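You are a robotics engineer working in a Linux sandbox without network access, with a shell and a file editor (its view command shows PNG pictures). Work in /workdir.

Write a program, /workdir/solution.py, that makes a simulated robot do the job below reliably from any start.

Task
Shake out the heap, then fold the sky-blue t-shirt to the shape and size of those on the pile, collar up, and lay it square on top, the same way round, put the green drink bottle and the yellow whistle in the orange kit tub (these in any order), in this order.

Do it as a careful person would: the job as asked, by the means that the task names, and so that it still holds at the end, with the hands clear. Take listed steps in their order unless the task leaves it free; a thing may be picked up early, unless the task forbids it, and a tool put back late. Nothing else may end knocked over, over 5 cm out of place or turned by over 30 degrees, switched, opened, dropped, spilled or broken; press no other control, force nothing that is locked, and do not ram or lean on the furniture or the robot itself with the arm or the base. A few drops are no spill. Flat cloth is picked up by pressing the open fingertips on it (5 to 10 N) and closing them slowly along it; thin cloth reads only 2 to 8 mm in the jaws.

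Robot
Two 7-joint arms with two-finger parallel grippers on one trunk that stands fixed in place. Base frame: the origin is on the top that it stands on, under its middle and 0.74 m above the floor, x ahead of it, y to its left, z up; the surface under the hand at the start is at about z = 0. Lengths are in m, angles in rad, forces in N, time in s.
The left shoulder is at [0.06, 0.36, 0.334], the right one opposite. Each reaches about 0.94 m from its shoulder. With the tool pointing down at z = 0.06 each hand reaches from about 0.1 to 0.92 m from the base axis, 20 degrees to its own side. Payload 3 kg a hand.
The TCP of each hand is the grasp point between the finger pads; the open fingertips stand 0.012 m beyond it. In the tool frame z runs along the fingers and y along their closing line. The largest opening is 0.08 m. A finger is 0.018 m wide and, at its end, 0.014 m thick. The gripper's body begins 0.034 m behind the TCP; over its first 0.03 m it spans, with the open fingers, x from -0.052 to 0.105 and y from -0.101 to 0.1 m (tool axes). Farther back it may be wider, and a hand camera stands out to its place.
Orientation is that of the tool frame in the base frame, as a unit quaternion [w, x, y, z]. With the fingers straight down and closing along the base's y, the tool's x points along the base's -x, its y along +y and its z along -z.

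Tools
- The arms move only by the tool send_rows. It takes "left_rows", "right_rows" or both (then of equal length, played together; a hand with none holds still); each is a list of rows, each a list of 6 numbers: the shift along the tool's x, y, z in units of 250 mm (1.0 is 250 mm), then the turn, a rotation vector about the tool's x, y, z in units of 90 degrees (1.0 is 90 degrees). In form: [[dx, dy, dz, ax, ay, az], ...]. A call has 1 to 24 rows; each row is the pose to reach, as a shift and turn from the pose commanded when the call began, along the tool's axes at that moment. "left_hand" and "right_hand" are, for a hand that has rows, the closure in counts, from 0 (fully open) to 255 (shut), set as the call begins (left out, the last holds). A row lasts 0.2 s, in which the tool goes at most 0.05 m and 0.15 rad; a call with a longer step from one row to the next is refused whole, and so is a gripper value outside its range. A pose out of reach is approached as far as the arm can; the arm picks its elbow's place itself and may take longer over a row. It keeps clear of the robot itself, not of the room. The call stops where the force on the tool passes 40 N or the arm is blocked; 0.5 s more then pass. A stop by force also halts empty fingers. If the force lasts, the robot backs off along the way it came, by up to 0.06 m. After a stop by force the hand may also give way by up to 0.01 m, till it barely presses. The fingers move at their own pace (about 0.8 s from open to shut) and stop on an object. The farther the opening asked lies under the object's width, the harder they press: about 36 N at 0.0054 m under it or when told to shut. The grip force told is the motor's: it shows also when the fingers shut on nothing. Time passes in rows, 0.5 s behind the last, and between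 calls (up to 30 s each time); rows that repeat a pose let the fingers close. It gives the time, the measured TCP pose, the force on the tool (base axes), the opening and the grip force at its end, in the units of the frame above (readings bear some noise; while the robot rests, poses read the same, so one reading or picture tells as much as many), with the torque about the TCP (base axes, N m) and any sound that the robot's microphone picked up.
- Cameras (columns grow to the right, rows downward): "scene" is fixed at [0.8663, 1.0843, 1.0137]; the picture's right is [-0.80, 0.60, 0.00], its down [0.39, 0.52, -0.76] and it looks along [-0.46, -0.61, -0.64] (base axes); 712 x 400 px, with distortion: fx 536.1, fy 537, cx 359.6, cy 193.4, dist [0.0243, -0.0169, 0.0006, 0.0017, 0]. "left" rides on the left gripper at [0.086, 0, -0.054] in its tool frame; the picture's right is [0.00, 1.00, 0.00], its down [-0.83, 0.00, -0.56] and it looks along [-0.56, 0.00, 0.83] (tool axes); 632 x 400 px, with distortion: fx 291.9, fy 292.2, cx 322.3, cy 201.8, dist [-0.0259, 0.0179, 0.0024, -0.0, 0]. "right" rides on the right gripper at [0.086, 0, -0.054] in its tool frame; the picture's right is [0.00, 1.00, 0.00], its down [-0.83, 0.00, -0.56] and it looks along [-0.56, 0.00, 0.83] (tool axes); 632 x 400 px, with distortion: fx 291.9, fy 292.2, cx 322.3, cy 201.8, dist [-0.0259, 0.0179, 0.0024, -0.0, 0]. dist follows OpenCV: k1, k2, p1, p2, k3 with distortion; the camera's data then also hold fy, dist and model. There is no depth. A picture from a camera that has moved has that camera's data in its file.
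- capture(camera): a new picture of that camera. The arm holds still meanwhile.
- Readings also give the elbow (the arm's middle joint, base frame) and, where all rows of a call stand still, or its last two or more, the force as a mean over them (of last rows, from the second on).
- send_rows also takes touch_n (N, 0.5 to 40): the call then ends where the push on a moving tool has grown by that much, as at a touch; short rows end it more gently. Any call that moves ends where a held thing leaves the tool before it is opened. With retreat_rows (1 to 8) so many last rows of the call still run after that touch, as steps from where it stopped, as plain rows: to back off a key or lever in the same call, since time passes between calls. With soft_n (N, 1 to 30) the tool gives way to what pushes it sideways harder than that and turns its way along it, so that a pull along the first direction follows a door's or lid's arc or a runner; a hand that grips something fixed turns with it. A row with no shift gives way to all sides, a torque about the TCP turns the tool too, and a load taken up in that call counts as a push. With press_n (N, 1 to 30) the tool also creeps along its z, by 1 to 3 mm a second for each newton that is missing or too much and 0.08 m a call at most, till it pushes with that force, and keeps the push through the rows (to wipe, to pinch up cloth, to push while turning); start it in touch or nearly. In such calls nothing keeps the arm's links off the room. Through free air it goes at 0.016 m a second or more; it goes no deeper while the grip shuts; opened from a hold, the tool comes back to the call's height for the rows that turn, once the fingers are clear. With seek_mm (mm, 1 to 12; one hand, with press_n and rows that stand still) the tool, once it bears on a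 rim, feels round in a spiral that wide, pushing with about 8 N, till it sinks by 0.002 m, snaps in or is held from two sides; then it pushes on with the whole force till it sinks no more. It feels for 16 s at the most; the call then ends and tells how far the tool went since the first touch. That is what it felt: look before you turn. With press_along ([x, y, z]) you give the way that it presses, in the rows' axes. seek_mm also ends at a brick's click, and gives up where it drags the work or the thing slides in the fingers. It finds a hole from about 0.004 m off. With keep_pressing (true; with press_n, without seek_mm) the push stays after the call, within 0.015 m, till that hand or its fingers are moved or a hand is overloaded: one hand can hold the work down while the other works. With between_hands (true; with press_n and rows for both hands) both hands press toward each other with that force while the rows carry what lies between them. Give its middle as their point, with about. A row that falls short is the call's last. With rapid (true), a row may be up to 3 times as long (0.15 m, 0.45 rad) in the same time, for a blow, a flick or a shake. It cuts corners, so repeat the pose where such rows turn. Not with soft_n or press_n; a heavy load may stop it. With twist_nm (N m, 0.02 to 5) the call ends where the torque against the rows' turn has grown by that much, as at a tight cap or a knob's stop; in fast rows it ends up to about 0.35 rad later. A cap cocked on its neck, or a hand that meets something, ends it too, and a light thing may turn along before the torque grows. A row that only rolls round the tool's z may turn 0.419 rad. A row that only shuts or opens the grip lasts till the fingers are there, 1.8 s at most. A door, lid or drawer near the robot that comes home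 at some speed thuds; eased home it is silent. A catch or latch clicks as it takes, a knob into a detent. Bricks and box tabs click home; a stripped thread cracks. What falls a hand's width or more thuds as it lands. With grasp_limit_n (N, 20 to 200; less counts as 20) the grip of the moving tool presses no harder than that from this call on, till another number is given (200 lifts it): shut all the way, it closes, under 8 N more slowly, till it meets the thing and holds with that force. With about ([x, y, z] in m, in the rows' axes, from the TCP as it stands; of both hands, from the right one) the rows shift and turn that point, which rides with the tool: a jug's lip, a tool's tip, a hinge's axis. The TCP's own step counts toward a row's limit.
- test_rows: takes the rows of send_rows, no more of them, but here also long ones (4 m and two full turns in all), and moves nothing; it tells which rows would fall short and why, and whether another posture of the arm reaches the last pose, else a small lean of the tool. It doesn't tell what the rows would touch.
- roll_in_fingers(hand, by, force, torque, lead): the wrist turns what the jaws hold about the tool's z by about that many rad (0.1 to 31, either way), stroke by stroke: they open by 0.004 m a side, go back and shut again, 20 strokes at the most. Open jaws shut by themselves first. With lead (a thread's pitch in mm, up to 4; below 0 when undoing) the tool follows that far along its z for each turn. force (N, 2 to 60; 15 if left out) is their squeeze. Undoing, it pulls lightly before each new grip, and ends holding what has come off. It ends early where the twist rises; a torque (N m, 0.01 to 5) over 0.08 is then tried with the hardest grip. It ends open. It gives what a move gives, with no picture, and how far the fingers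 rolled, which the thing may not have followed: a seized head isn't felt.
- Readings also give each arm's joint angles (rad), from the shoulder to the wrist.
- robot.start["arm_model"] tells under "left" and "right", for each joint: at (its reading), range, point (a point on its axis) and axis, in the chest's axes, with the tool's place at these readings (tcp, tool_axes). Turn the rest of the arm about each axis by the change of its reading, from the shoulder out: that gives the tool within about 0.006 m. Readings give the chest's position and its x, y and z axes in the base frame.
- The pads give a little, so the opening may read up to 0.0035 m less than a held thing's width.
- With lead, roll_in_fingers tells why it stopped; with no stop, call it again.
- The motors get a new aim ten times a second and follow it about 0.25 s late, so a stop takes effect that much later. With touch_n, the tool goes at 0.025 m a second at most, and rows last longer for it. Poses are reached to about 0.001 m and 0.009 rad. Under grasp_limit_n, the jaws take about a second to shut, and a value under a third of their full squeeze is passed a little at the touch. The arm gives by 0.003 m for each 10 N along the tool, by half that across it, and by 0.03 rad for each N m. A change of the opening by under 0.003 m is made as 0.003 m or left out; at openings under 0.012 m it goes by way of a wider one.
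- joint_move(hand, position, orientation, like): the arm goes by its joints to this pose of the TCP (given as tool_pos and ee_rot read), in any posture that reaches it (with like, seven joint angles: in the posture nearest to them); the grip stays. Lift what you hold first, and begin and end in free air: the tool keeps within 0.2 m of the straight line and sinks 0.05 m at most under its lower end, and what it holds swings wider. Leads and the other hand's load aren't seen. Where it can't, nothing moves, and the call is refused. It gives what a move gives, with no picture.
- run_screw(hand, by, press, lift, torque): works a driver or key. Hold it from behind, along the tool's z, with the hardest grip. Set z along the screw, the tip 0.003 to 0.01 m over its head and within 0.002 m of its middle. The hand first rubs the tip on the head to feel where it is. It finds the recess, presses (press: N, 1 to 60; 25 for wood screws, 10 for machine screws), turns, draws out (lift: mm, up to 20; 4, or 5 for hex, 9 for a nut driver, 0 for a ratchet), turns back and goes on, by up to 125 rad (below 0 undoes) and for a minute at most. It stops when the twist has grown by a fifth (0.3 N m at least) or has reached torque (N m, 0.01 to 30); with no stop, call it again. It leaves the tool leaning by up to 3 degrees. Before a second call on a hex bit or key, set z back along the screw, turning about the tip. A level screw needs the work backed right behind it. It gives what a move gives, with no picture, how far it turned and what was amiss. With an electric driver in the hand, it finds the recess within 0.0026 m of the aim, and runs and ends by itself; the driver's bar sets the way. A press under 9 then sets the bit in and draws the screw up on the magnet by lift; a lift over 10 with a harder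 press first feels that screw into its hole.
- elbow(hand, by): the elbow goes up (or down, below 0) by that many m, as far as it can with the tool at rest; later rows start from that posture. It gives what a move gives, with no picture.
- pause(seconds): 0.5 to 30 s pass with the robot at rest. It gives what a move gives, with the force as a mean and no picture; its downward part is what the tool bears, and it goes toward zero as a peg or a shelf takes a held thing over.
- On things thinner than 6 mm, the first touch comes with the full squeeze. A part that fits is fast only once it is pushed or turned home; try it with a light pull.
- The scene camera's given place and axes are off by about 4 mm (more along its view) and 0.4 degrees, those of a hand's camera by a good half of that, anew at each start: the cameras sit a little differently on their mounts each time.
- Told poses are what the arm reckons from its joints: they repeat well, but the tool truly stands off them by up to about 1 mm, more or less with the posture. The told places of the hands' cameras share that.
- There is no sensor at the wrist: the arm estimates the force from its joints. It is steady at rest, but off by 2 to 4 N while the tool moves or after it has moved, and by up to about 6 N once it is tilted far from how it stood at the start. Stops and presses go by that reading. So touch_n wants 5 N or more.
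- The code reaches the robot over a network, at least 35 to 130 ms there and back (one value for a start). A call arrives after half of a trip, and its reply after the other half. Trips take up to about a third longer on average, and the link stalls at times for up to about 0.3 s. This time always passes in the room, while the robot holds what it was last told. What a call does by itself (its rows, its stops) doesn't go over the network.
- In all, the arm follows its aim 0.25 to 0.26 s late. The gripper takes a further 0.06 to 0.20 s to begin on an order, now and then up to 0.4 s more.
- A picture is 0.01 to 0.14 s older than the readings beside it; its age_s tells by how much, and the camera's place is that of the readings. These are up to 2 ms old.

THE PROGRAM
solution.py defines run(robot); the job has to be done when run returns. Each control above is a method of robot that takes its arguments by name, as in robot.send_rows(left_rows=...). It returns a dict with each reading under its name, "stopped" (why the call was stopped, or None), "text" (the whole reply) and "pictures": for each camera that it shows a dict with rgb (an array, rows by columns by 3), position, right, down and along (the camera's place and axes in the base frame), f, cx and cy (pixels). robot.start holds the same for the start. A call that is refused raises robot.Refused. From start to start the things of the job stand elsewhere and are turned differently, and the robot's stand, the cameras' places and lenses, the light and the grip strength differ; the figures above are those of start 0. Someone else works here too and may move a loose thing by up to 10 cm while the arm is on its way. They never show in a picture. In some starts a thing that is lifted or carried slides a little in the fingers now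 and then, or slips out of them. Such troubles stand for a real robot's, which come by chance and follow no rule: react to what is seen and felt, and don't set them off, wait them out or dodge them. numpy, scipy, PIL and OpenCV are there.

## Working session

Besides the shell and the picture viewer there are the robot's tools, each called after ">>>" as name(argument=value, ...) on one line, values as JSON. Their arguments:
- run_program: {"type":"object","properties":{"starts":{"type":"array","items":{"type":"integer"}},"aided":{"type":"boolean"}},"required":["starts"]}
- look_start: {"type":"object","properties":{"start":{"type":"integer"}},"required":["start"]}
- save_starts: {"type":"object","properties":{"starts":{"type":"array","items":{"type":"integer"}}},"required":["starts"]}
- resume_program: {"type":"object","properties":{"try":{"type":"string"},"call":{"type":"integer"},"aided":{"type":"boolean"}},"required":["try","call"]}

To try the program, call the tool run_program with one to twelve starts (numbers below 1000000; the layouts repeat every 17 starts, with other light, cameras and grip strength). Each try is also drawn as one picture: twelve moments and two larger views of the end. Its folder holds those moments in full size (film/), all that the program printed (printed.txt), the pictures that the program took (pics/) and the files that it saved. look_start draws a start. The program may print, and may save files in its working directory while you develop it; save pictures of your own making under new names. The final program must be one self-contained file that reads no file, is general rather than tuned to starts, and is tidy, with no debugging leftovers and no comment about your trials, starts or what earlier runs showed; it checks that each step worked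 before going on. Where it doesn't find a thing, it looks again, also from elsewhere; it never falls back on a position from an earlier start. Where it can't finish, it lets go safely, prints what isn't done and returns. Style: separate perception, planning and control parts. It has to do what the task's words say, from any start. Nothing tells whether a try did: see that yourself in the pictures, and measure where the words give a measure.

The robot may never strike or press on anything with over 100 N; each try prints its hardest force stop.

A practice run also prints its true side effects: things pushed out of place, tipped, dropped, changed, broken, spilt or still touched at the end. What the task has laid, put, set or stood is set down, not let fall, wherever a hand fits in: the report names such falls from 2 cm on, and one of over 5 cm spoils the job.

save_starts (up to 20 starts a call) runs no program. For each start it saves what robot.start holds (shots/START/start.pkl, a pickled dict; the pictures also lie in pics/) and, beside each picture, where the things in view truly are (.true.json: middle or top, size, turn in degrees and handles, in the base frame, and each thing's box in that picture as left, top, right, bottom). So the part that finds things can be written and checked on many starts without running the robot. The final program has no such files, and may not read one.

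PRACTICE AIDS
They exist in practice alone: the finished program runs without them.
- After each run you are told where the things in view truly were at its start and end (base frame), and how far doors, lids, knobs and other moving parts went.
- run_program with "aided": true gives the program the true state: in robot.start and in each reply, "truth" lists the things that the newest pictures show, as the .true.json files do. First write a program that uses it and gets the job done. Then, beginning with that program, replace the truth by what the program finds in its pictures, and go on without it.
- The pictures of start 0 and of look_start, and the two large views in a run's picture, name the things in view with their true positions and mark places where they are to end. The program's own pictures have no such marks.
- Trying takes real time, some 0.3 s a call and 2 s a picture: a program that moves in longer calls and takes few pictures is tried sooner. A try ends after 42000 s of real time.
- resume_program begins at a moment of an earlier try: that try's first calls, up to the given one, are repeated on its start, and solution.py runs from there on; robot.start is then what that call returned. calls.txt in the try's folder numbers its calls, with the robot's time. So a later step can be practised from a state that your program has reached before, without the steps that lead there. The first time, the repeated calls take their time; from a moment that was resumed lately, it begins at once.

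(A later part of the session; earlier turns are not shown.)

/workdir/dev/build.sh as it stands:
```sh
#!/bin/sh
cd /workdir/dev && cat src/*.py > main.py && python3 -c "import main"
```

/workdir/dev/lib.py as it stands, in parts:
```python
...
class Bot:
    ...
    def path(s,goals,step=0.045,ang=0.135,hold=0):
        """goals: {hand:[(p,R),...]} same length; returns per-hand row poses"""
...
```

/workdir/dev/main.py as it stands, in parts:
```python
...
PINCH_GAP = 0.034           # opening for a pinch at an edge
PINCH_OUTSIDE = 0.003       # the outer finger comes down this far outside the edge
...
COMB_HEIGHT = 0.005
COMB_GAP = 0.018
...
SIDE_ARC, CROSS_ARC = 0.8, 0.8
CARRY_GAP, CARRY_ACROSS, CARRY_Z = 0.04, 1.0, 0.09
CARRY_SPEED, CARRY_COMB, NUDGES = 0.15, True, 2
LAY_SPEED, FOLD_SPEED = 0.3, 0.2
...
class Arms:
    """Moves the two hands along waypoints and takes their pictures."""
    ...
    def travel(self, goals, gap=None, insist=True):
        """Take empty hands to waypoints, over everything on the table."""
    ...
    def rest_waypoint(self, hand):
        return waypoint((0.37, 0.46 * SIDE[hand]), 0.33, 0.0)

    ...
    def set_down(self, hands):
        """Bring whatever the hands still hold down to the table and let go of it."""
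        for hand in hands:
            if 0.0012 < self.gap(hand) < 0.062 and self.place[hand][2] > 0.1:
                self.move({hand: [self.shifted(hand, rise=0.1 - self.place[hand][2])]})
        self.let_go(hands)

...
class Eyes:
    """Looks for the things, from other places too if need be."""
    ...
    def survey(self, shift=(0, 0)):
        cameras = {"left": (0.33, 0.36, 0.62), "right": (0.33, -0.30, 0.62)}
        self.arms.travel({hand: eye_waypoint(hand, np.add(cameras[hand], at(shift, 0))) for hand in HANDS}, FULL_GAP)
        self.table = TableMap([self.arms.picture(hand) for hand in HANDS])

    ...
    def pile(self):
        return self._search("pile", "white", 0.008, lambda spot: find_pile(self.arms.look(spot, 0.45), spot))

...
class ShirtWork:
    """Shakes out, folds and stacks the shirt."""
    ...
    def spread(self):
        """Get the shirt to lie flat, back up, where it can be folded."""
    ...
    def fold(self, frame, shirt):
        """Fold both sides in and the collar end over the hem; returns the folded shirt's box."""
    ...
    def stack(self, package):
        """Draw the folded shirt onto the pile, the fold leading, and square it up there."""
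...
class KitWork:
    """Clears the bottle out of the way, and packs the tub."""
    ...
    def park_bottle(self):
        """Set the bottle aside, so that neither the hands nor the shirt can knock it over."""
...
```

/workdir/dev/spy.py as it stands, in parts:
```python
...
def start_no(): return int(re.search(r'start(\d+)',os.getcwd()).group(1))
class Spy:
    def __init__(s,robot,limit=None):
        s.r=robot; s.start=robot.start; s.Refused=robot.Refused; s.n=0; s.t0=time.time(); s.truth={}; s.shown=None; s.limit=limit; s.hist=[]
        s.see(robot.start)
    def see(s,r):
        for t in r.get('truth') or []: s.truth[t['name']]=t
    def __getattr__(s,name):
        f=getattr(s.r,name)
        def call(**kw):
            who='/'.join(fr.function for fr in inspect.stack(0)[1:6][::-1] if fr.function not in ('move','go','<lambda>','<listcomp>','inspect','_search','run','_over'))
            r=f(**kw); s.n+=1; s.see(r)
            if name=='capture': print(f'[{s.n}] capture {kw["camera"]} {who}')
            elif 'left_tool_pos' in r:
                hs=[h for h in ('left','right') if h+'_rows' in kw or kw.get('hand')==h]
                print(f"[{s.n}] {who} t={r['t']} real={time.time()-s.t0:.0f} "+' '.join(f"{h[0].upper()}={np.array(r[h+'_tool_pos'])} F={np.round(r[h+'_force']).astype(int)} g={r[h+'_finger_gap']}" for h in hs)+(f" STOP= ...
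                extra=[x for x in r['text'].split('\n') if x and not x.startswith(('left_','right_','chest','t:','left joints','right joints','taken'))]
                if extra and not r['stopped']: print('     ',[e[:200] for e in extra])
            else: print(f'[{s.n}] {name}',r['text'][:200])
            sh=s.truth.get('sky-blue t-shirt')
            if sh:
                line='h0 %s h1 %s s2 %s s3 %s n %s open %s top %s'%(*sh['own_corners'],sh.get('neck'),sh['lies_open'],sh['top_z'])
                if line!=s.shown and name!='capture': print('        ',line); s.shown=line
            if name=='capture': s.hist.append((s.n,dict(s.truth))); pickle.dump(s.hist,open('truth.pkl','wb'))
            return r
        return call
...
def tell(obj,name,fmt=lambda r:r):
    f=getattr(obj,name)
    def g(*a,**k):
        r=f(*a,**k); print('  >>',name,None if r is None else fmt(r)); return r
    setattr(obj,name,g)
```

```bash
cd /workdir; python3 - <<'E'
import re
s=open('dev/spy.py').read()
s=s.replace("            r=f(**kw); s.n+=1; s.see(r)\n","            if LIMIT[0] and time.time()-s.t0>LIMIT[0]: raise TimeoutError('practice time limit')\n            r=f(**kw); s.n+=1; s.see(r)\n")
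s=s.replace("class Spy:","LIMIT=[None]\nclass Spy:")
open('dev/spy.py','w').write(s)
E
cat > solution.py <<'E'
import sys; sys.path.insert(0,'/workdir/dev')
from spy import *
import main as M
V={1:{},2:dict(PINCH_GAP=.025,CARRY_GAP=.03),3:dict(PINCH_GAP=.042,CARRY_GAP=.05),5:dict(SIDE_ARC=.6,CROSS_ARC=.92,CARRY_Z=.075),
   6:dict(COMB_GAP=.012,COMB_HEIGHT=.003),7:dict(CARRY_ACROSS=0.0),8:dict(CARRY_Z=.12,SIDE_ARC=.95),12:dict(CARRY_COMB=False,COMB_HEIGHT=.009),
   13:dict(PINCH_OUTSIDE=.009),14:dict(LAY_SPEED=.2,FOLD_SPEED=.12,CARRY_SPEED=.08),16:dict(PINCH_OUTSIDE=-.004,PINCH_GAP=.028),10:{}}
@logged
def run(robot):
    LIMIT[0]=7200
    for k,v in V[start_no()].items(): setattr(M,k,v)
    M.SIZE_TOLERANCE=0.07; M.NUDGES=1
    arms=M.Arms(robot); eyes=M.Eyes(arms); kit=M.KitWork(arms,eyes)
    for n in ('item','pile'): tell(eyes,n)
    for n in ('plan_folding_site','plan_first_site','plan_halfway_site','find_hem','fit_flat_shirt','shows_print','side_points','bounding_box','farthest_corners'): tell(M,n)
    tell(arms,'pinch')
    eyes.survey(); kit.park_bottle()
    W=M.ShirtWork(arms,eyes,eyes.pile())
    try: W.stack(W.fold(*W.spread()))
    except (M.Trouble,M.Spoilt) as e: print('TROUBLE',e); arms.set_down(M.HANDS)
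    arms.travel({hand: arms.rest_waypoint(hand) for hand in M.HANDS}, 0.08)
E
sh dev/build.sh
```

```text
(no output)
```

>>> run_program(starts=[1,2,3,5,6,7,8,10,12,13,14,16], aided=true)

```text
start 1: the program ran to its end; ended at 100 s after 55 calls; force stops 2, the hardest at 56 N; side effects: none; picture: runs/010_start1/film.png
truly, at the start (base frame, m): sky-blue t-shirt middle [0.513, 0.064, 0.032], its own corners (two of the hem, then the upper outer ends) [[0.434, 0.06, 0.001], [0.506, 0.069, 0.001], [0.562, -0.034, 0.001], [0.458, 0.141, 0.001]], the middle of its top edge [0.597, 0.042, 0.005], 20% lying open; green drink bottle middle [0.471, 0.221, 0.027], turned -172.0 degrees; tub top [0.563, 0.415, 0.012], turned 94.0 degrees; yellow whistle middle [0.443, 0.469, 0.018], turned 155.0 degrees; orange kit tub middle [0.563, 0.415, 0.033], turned 94.0 degrees; football kit board middle [0.52, 0.412, 0.004], turned 94.0 degrees
truly, at the end (base frame, m): sky-blue t-shirt middle [0.466, 0.033, 0.005], its own corners (two of the hem, then the upper outer ends) [[0.187, 0.055, 0.006], [0.398, 0.297, 0.002], [0.699, 0.138, 0.001], [0.401, -0.183, 0.003]], the middle of its top edge [0.588, -0.056, 0.003], 91% lying open; green drink bottle middle [0.216, 0.753, 0.027], turned 0.0 degrees; tub top [0.563, 0.415, 0.012], turned 94.0 degrees; yellow whistle middle [0.443, 0.469, 0.018], turned 155.0 degrees; football kit board middle [0.52, 0.412, 0.004], turned 94.0 degrees; orange kit tub middle [0.563, 0.415, 0.033], turned 94.0 degrees; folded white t-shirt middle [0.568, -0.31, 0.039], turned 102.0 degrees; folded blue t-shirt middle [0.569, -0.319, 0.018], turned 100.0 degrees; shirt board middle [0.572, -0.312, 0.004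], turned 101.0 degrees
ok

start 2: the program ran to its end; ended at 109 s after 61 calls; force stops 0; side effects: none; picture: runs/010_start2/film.png
truly, at the start (base frame, m): sky-blue t-shirt middle [0.513, -0.086, 0.032], its own corners (two of the hem, then the upper outer ends) [[0.434, -0.09, 0.001], [0.506, -0.081, 0.001], [0.562, -0.184, 0.001], [0.458, -0.009, 0.001]], the middle of its top edge [0.597, -0.108, 0.005], 20% lying open; green drink bottle middle [0.466, 0.195, 0.078], turned 94.0 degrees; tub top [0.579, 0.254, 0.012], turned 94.0 degrees; yellow whistle middle [0.428, 0.3, 0.019], turned 99.0 degrees; orange kit tub middle [0.579, 0.254, 0.033], turned 94.0 degrees; football kit board middle [0.537, 0.251, 0.004], turned 94.0 degrees
truly, at the end (base frame, m): sky-blue t-shirt middle [0.434, -0.093, 0.005], its own corners (two of the hem, then the upper outer ends) [[0.163, -0.08, 0.002], [0.357, 0.152, 0.001], [0.644, 0.024, 0.009], [0.388, -0.32, 0.004]], the middle of its top edge [0.563, -0.175, 0.002], 91% lying open; green drink bottle middle [0.261, 0.605, 0.07], turned 140.0 degrees; tub top [0.579, 0.254, 0.012], turned 94.0 degrees; yellow whistle middle [0.428, 0.3, 0.019], turned 99.0 degrees; folded white t-shirt middle [0.463, -0.477, 0.039], turned 96.0 degrees; folded blue t-shirt middle [0.463, -0.484, 0.018], turned 93.0 degrees; shirt board middle [0.466, -0.48, 0.004], turned 94.0 degrees; football kit board middle [0.537, 0.251, 0.004], turned 94.0 degrees; orange kit tub middle [0.579, 0.254, 0.033], turned 94.0 degrees
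ok

start 3: the program ran to its end; ended at 163 s after 89 calls; force stops 5, the hardest at 59 N; side effects: none; picture: runs/010_start3/film.png
truly, at the start (base frame, m): sky-blue t-shirt middle [0.507, -0.054, 0.032], its own corners (two of the hem, then the upper outer ends) [[0.586, -0.05, 0.001], [0.514, -0.059, 0.001], [0.458, 0.044, 0.001], [0.562, -0.131, 0.001]], the middle of its top edge [0.423, -0.032, 0.005], 21% lying open; green drink bottle middle [0.449, 0.261, 0.078], turned 91.0 degrees; tub top [0.565, 0.314, 0.012], turned 91.0 degrees; yellow whistle middle [0.44, 0.371, 0.018], turned -141.0 degrees; orange kit tub middle [0.565, 0.314, 0.033], turned 91.0 degrees; football kit board middle [0.522, 0.313, 0.004], turned 91.0 degrees
truly, at the end (base frame, m): sky-blue t-shirt middle [0.56, -0.369, 0.061], its own corners (two of the hem, then the upper outer ends) [[0.539, -0.484, 0.072], [0.434, -0.319, 0.062], [0.529, -0.304, 0.054], [0.546, -0.373, 0.064]], the middle of its top edge [0.474, -0.394, 0.056], 27% lying open; green drink bottle middle [0.216, 0.658, 0.07], turned 136.0 degrees; tub top [0.565, 0.314, 0.012], turned 91.0 degrees; yellow whistle middle [0.44, 0.371, 0.018], turned -141.0 degrees; folded blue t-shirt middle [0.551, -0.381, 0.018], turned 106.0 degrees; folded white t-shirt middle [0.593, -0.388, 0.039], turned 125.0 degrees; shirt board middle [0.552, -0.377, 0.004], turned 108.0 degrees; football kit board middle [0.522, 0.313, 0.004], turned 91.0 degrees; orange kit tub middle [0.565, 0.314, 0.033], turned 91.0 degrees
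ok

start 5: the program ran to its end; ended at 302 s after 177 calls; force stops 1, the hardest at 49 N; side effects: none; picture: runs/010_start5/film.png
truly, at the start (base frame, m): sky-blue t-shirt middle [0.507, -0.004, 0.032], its own corners (two of the hem, then the upper outer ends) [[0.586, 0.0, 0.001], [0.514, -0.009, 0.001], [0.458, 0.094, 0.001], [0.562, -0.081, 0.001]], the middle of its top edge [0.423, 0.018, 0.005], 21% lying open; green drink bottle middle [0.451, 0.321, 0.078], turned 89.0 degrees; tub top [0.57, 0.369, 0.012], turned 89.0 degrees; yellow whistle middle [0.457, 0.42, 0.018], turned 70.0 degrees; orange kit tub middle [0.57, 0.369, 0.033], turned 89.0 degrees; football kit board middle [0.527, 0.37, 0.004], turned 89.0 degrees
truly, at the end (base frame, m): sky-blue t-shirt middle [0.501, -0.082, 0.01], its own corners (two of the hem, then the upper outer ends) [[0.687, 0.031, 0.002], [0.389, 0.116, 0.011], [0.259, -0.136, 0.021], [0.612, -0.136, 0.011]], the middle of its top edge [0.464, -0.066, 0.002], 56% lying open; green drink bottle middle [0.216, 0.696, 0.07], turned 132.0 degrees; tub top [0.57, 0.369, 0.012], turned 89.0 degrees; yellow whistle middle [0.457, 0.42, 0.018], turned 70.0 degrees; folded white t-shirt middle [0.549, -0.357, 0.039], turned 84.0 degrees; football kit board middle [0.527, 0.37, 0.004], turned 89.0 degrees; folded blue t-shirt middle [0.55, -0.355, 0.018], turned 81.0 degrees; orange kit tub middle [0.57, 0.369, 0.033], turned 89.0 degrees; shirt board middle [0.551, -0.36, 0.004], turned 83.0 degrees
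ok

start 6: the program ran to its end; ended at 180 s after 104 calls; force stops 1, the hardest at 68 N; side effects: none; picture: runs/010_start6/film.png
truly, at the start (base frame, m): sky-blue t-shirt middle [0.513, -0.036, 0.032], its own corners (two of the hem, then the upper outer ends) [[0.434, -0.04, 0.001], [0.506, -0.031, 0.001], [0.562, -0.134, 0.001], [0.458, 0.041, 0.001]], the middle of its top edge [0.597, -0.058, 0.005], 20% lying open; green drink bottle middle [0.457, 0.23, 0.078], turned 70.0 degrees; tub top [0.577, 0.31, 0.012], turned 90.0 degrees; yellow whistle middle [0.454, 0.343, 0.018], turned -1.0 degrees; orange kit tub middle [0.577, 0.31, 0.033], turned 90.0 degrees; football kit board middle [0.534, 0.31, 0.004], turned 90.0 degrees
truly, at the end (base frame, m): sky-blue t-shirt middle [0.559, -0.464, 0.062], its own corners (two of the hem, then the upper outer ends) [[0.436, -0.512, 0.035], [0.436, -0.467, 0.057], [0.611, -0.458, 0.061], [0.533, -0.438, 0.067]], the middle of its top edge [0.468, -0.46, 0.065], 26% lying open; green drink bottle middle [0.212, 0.651, 0.07], turned 114.0 degrees; tub top [0.577, 0.31, 0.012], turned 90.0 degrees; yellow whistle middle [0.454, 0.343, 0.018], turned -1.0 degrees; folded white t-shirt middle [0.576, -0.478, 0.039], turned 104.0 degrees; folded blue t-shirt middle [0.546, -0.469, 0.018], turned 96.0 degrees; shirt board middle [0.549, -0.463, 0.004], turned 97.0 degrees; football kit board middle [0.534, 0.31, 0.004], turned 90.0 degrees; orange kit tub middle [0.577, 0.31, 0.033], turned 90.0 degrees
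ok

start 7: the program ran to its end; ended at 252 s after 123 calls; force stops 0; side effects: none; picture: runs/010_start7/film.png
truly, at the start (base frame, m): sky-blue t-shirt middle [0.513, 0.064, 0.032], its own corners (two of the hem, then the upper outer ends) [[0.434, 0.06, 0.001], [0.506, 0.069, 0.001], [0.562, -0.034, 0.001], [0.458, 0.141, 0.001]], the middle of its top edge [0.597, 0.042, 0.005], 20% lying open; green drink bottle middle [0.445, 0.36, 0.078], turned 90.0 degrees; tub top [0.563, 0.41, 0.012], turned 90.0 degrees; yellow whistle middle [0.419, 0.475, 0.018], turned -154.0 degrees; orange kit tub middle [0.563, 0.41, 0.033], turned 90.0 degrees; football kit board middle [0.52, 0.41, 0.004], turned 90.0 degrees
truly, at the end (base frame, m): sky-blue t-shirt middle [0.483, -0.002, 0.015], its own corners (two of the hem, then the upper outer ends) [[0.428, 0.032, 0.002], [0.215, 0.006, 0.013], [0.418, 0.108, 0.001], [0.673, 0.024, 0.022]], the middle of its top edge [0.64, 0.0, 0.002], 35% lying open; green drink bottle middle [0.213, 0.748, 0.07], turned 180.0 degrees; tub top [0.563, 0.41, 0.012], turned 90.0 degrees; yellow whistle middle [0.419, 0.475, 0.018], turned -154.0 degrees; folded white t-shirt middle [0.485, -0.327, 0.039], turned 93.0 degrees; folded blue t-shirt middle [0.486, -0.331, 0.018], turned 90.0 degrees; football kit board middle [0.52, 0.41, 0.004], turned 90.0 degrees; orange kit tub middle [0.563, 0.41, 0.033], turned 90.0 degrees; shirt board middle [0.488, -0.33, 0.004], turned 91.0 degrees
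ok

start 8: the program ran to its end; ended at 173 s after 106 calls; force stops 2, the hardest at 78 N; side effects: none; picture: runs/010_start8/film.png
truly, at the start (base frame, m): sky-blue t-shirt middle [0.513, -0.036, 0.032], its own corners (two of the hem, then the upper outer ends) [[0.434, -0.04, 0.001], [0.506, -0.031, 0.001], [0.562, -0.134, 0.001], [0.458, 0.041, 0.001]], the middle of its top edge [0.597, -0.058, 0.005], 20% lying open; green drink bottle middle [0.459, 0.25, 0.078], turned 92.0 degrees; tub top [0.576, 0.303, 0.012], turned 92.0 degrees; yellow whistle middle [0.463, 0.358, 0.018], turned -178.0 degrees; orange kit tub middle [0.576, 0.303, 0.033], turned 92.0 degrees; football kit board middle [0.533, 0.302, 0.004], turned 92.0 degrees
truly, at the end (base frame, m): sky-blue t-shirt middle [0.299, -0.039, 0.013], its own corners (two of the hem, then the upper outer ends) [[0.226, 0.009, 0.01], [0.278, 0.047, 0.01], [0.264, -0.001, 0.009], [0.284, 0.004, 0.019]], the middle of its top edge [0.257, 0.023, 0.023], 28% lying open; green drink bottle middle [0.216, 0.649, 0.07], turned 136.0 degrees; tub top [0.576, 0.303, 0.012], turned 92.0 degrees; yellow whistle middle [0.463, 0.358, 0.018], turned -178.0 degrees; folded white t-shirt middle [0.446, -0.434, 0.039], turned 89.0 degrees; folded blue t-shirt middle [0.447, -0.436, 0.018], turned 86.0 degrees; shirt board middle [0.449, -0.437, 0.004], turned 88.0 degrees; football kit board middle [0.533, 0.302, 0.004], turned 92.0 degrees; orange kit tub middle [0.576, 0.303, 0.033], turned 92.0 degrees
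ok

start 10: the program ran to its end; ended at 213 s after 137 calls; force stops 5, the hardest at 56 N; side effects: none; picture: runs/010_start10/film.png
truly, at the start (base frame, m): sky-blue t-shirt middle [0.263, -0.51, 0.032], its own corners (two of the hem, then the upper outer ends) [[0.281, -0.433, 0.001], [0.268, -0.505, 0.001], [0.155, -0.531, 0.001], [0.352, -0.479, 0.001]], the middle of its top edge [0.218, -0.585, 0.005], 20% lying open; green drink bottle middle [0.408, 0.211, 0.078], turned 86.0 degrees; tub top [0.529, 0.253, 0.012], turned 86.0 degrees; yellow whistle middle [0.429, 0.363, 0.011], turned -129.0 degrees; folded white t-shirt middle [0.54, -0.451, 0.039], turned 93.0 degrees; folded blue t-shirt middle [0.54, -0.456, 0.018], turned 90.0 degrees; shirt board middle [0.543, -0.454, 0.004], turned 92.0 degrees; orange kit tub middle [0.529, 0.253, 0.033], turned 86.0 degrees; football kit board middle [0.486, 0.256, 0.004], turned 86.0 degrees
truly, at the end (base frame, m): sky-blue t-shirt middle [0.495, 0.029, 0.021], its own corners (two of the hem, then the upper outer ends) [[0.619, -0.012, 0.022], [0.636, -0.042, 0.025], [0.612, -0.004, 0.001], [0.284, 0.033, 0.001]], the middle of its top edge [0.376, 0.075, 0.002], 30% lying open; green drink bottle middle [0.263, 0.598, 0.07], turned 178.0 degrees; tub top [0.529, 0.253, 0.012], turned 86.0 degrees; yellow whistle middle [0.429, 0.363, 0.011], turned -129.0 degrees; folded white t-shirt middle [0.54, -0.451, 0.039], turned 93.0 degrees; folded blue t-shirt middle [0.54, -0.456, 0.018], turned 90.0 degrees; shirt board middle [0.543, -0.454, 0.004], turned 92.0 degrees; football kit board middle [0.486, 0.256, 0.004], turned 86.0 degrees; orange kit tub middle [0.529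, 0.253, 0.033], turned 86.0 degrees
ok

start 12: the program ran to its end; ended at 179 s after 111 calls; force stops 1, the hardest at 52 N; side effects: none; picture: runs/010_start12/film.png
truly, at the start (base frame, m): sky-blue t-shirt middle [0.513, -0.086, 0.032], its own corners (two of the hem, then the upper outer ends) [[0.434, -0.09, 0.001], [0.506, -0.081, 0.001], [0.562, -0.184, 0.001], [0.458, -0.009, 0.001]], the middle of its top edge [0.597, -0.108, 0.005], 20% lying open; green drink bottle middle [0.497, 0.11, 0.07], turned -9.0 degrees; tub top [0.563, 0.26, 0.012], turned 90.0 degrees; yellow whistle middle [0.413, 0.352, 0.015], turned -60.0 degrees; orange kit tub middle [0.563, 0.26, 0.033], turned 90.0 degrees; football kit board middle [0.52, 0.26, 0.004], turned 90.0 degrees
truly, at the end (base frame, m): sky-blue t-shirt middle [0.554, -0.479, 0.058], its own corners (two of the hem, then the upper outer ends) [[0.482, -0.54, 0.063], [0.461, -0.475, 0.044], [0.49, -0.404, 0.031], [0.498, -0.463, 0.069]], the middle of its top edge [0.452, -0.52, 0.057], 25% lying open; green drink bottle middle [0.265, 0.592, 0.07], turned 80.0 degrees; tub top [0.563, 0.26, 0.012], turned 90.0 degrees; yellow whistle middle [0.413, 0.352, 0.015], turned -60.0 degrees; folded blue t-shirt middle [0.563, -0.484, 0.018], turned 113.0 degrees; folded white t-shirt middle [0.603, -0.493, 0.039], turned 135.0 degrees; shirt board middle [0.563, -0.486, 0.004], turned 115.0 degrees; football kit board middle [0.52, 0.26, 0.004], turned 90.0 degrees; orange kit tub middle [0.563, 0.26, 0.033], turned 90.0 degrees
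ok

start 13: the program ran to its end; ended at 235 s after 138 calls; force stops 2, the hardest at 50 N; side effects: none; picture: runs/010_start13/film.png
truly, at the start (base frame, m): sky-blue t-shirt middle [0.513, -0.036, 0.032], its own corners (two of the hem, then the upper outer ends) [[0.434, -0.04, 0.001], [0.506, -0.031, 0.001], [0.562, -0.134, 0.001], [0.458, 0.041, 0.001]], the middle of its top edge [0.597, -0.058, 0.005], 20% lying open; green drink bottle middle [0.445, 0.26, 0.078], turned 90.0 degrees; tub top [0.563, 0.31, 0.012], turned 90.0 degrees; yellow whistle middle [0.462, 0.336, 0.018], turned -141.0 degrees; orange kit tub middle [0.563, 0.31, 0.033], turned 90.0 degrees; football kit board middle [0.52, 0.31, 0.004], turned 90.0 degrees; folded white t-shirt middle [0.566, -0.378, 0.039], turned 104.0 degrees; folded blue t-shirt middle [0.567, -0.387, 0.018], turned 101.0 degrees; shirt board middle [0.569, -0.38, 0.004], turned 103.0 degrees
truly, at the end (base frame, m): sky-blue t-shirt middle [0.25, -0.13, 0.03], its own corners (two of the hem, then the upper outer ends) [[0.294, -0.101, 0.001], [0.199, -0.112, 0.098], [0.356, -0.14, 0.006], [0.343, -0.162, 0.003]], the middle of its top edge [0.287, -0.169, 0.036], 18% lying open; green drink bottle middle [0.313, 0.653, 0.07], turned 135.0 degrees; tub top [0.563, 0.31, 0.012], turned 90.0 degrees; yellow whistle middle [0.462, 0.336, 0.018], turned -141.0 degrees; folded white t-shirt middle [0.566, -0.378, 0.039], turned 104.0 degrees; folded blue t-shirt middle [0.567, -0.387, 0.018], turned 101.0 degrees; football kit board middle [0.52, 0.31, 0.004], turned 90.0 degrees; orange kit tub middle [0.563, 0.31, 0.033], turned 90.0 degrees; shirt board middle [0.569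, -0.38, 0.004], turned 103.0 degrees
ok

start 14: the program ran to its end; ended at 204 s after 111 calls; force stops 2, the hardest at 93 N; side effects: none; picture: runs/010_start14/film.png
truly, at the start (base frame, m): sky-blue t-shirt middle [0.513, 0.064, 0.032], its own corners (two of the hem, then the upper outer ends) [[0.434, 0.06, 0.001], [0.506, 0.069, 0.001], [0.562, -0.034, 0.001], [0.458, 0.141, 0.001]], the middle of its top edge [0.597, 0.042, 0.005], 20% lying open; green drink bottle middle [0.457, 0.246, 0.07], turned -156.0 degrees; tub top [0.572, 0.409, 0.012], turned 93.0 degrees; yellow whistle middle [0.396, 0.474, 0.012], turned 140.0 degrees; football kit board middle [0.529, 0.407, 0.004], turned 93.0 degrees; orange kit tub middle [0.572, 0.409, 0.033], turned 93.0 degrees
truly, at the end (base frame, m): sky-blue t-shirt middle [0.444, 0.207, 0.017], its own corners (two of the hem, then the upper outer ends) [[0.186, 0.234, 0.005], [0.384, 0.229, 0.002], [0.664, 0.234, 0.01], [0.337, 0.186, 0.001]], the middle of its top edge [0.556, 0.147, 0.002], 28% lying open; green drink bottle middle [0.216, 0.754, 0.07], turned -66.0 degrees; tub top [0.572, 0.409, 0.012], turned 93.0 degrees; yellow whistle middle [0.396, 0.474, 0.012], turned 140.0 degrees; football kit board middle [0.529, 0.407, 0.004], turned 93.0 degrees; orange kit tub middle [0.572, 0.409, 0.033], turned 93.0 degrees; folded white t-shirt middle [0.579, -0.347, 0.039], turned 104.0 degrees; folded blue t-shirt middle [0.58, -0.356, 0.018], turned 102.0 degrees; shirt board middle [0.582, -0.349, 0.004], turned 103.0 degrees
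ok

start 16: the program ran to its end; ended at 202 s after 100 calls; force stops 4, the hardest at 56 N; side effects: none; picture: runs/010_start16/film.png
truly, at the start (base frame, m): sky-blue t-shirt middle [0.507, -0.054, 0.032], its own corners (two of the hem, then the upper outer ends) [[0.586, -0.05, 0.001], [0.514, -0.059, 0.001], [0.458, 0.044, 0.001], [0.562, -0.131, 0.001]], the middle of its top edge [0.423, -0.032, 0.005], 21% lying open; green drink bottle middle [0.461, 0.264, 0.078], turned 90.0 degrees; tub top [0.579, 0.314, 0.012], turned 90.0 degrees; yellow whistle middle [0.481, 0.358, 0.018], turned -77.0 degrees; orange kit tub middle [0.579, 0.314, 0.033], turned 90.0 degrees; football kit board middle [0.536, 0.314, 0.004], turned 90.0 degrees
truly, at the end (base frame, m): sky-blue t-shirt middle [0.536, -0.391, 0.057], its own corners (two of the hem, then the upper outer ends) [[0.398, -0.408, 0.07], [0.425, -0.315, 0.047], [0.548, -0.332, 0.047], [0.549, -0.448, 0.065]], the middle of its top edge [0.463, -0.399, 0.068], 31% lying open; green drink bottle middle [0.214, 0.649, 0.07], turned 135.0 degrees; tub top [0.579, 0.314, 0.012], turned 90.0 degrees; yellow whistle middle [0.481, 0.358, 0.018], turned -77.0 degrees; folded white t-shirt middle [0.527, -0.438, 0.039], turned 76.0 degrees; folded blue t-shirt middle [0.507, -0.395, 0.018], turned 75.0 degrees; shirt board middle [0.506, -0.396, 0.004], turned 77.0 degrees; football kit board middle [0.536, 0.314, 0.004], turned 90.0 degrees; orange kit tub middle [0.579, 0.314, 0.033], turned 90.0 degrees
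ok
```

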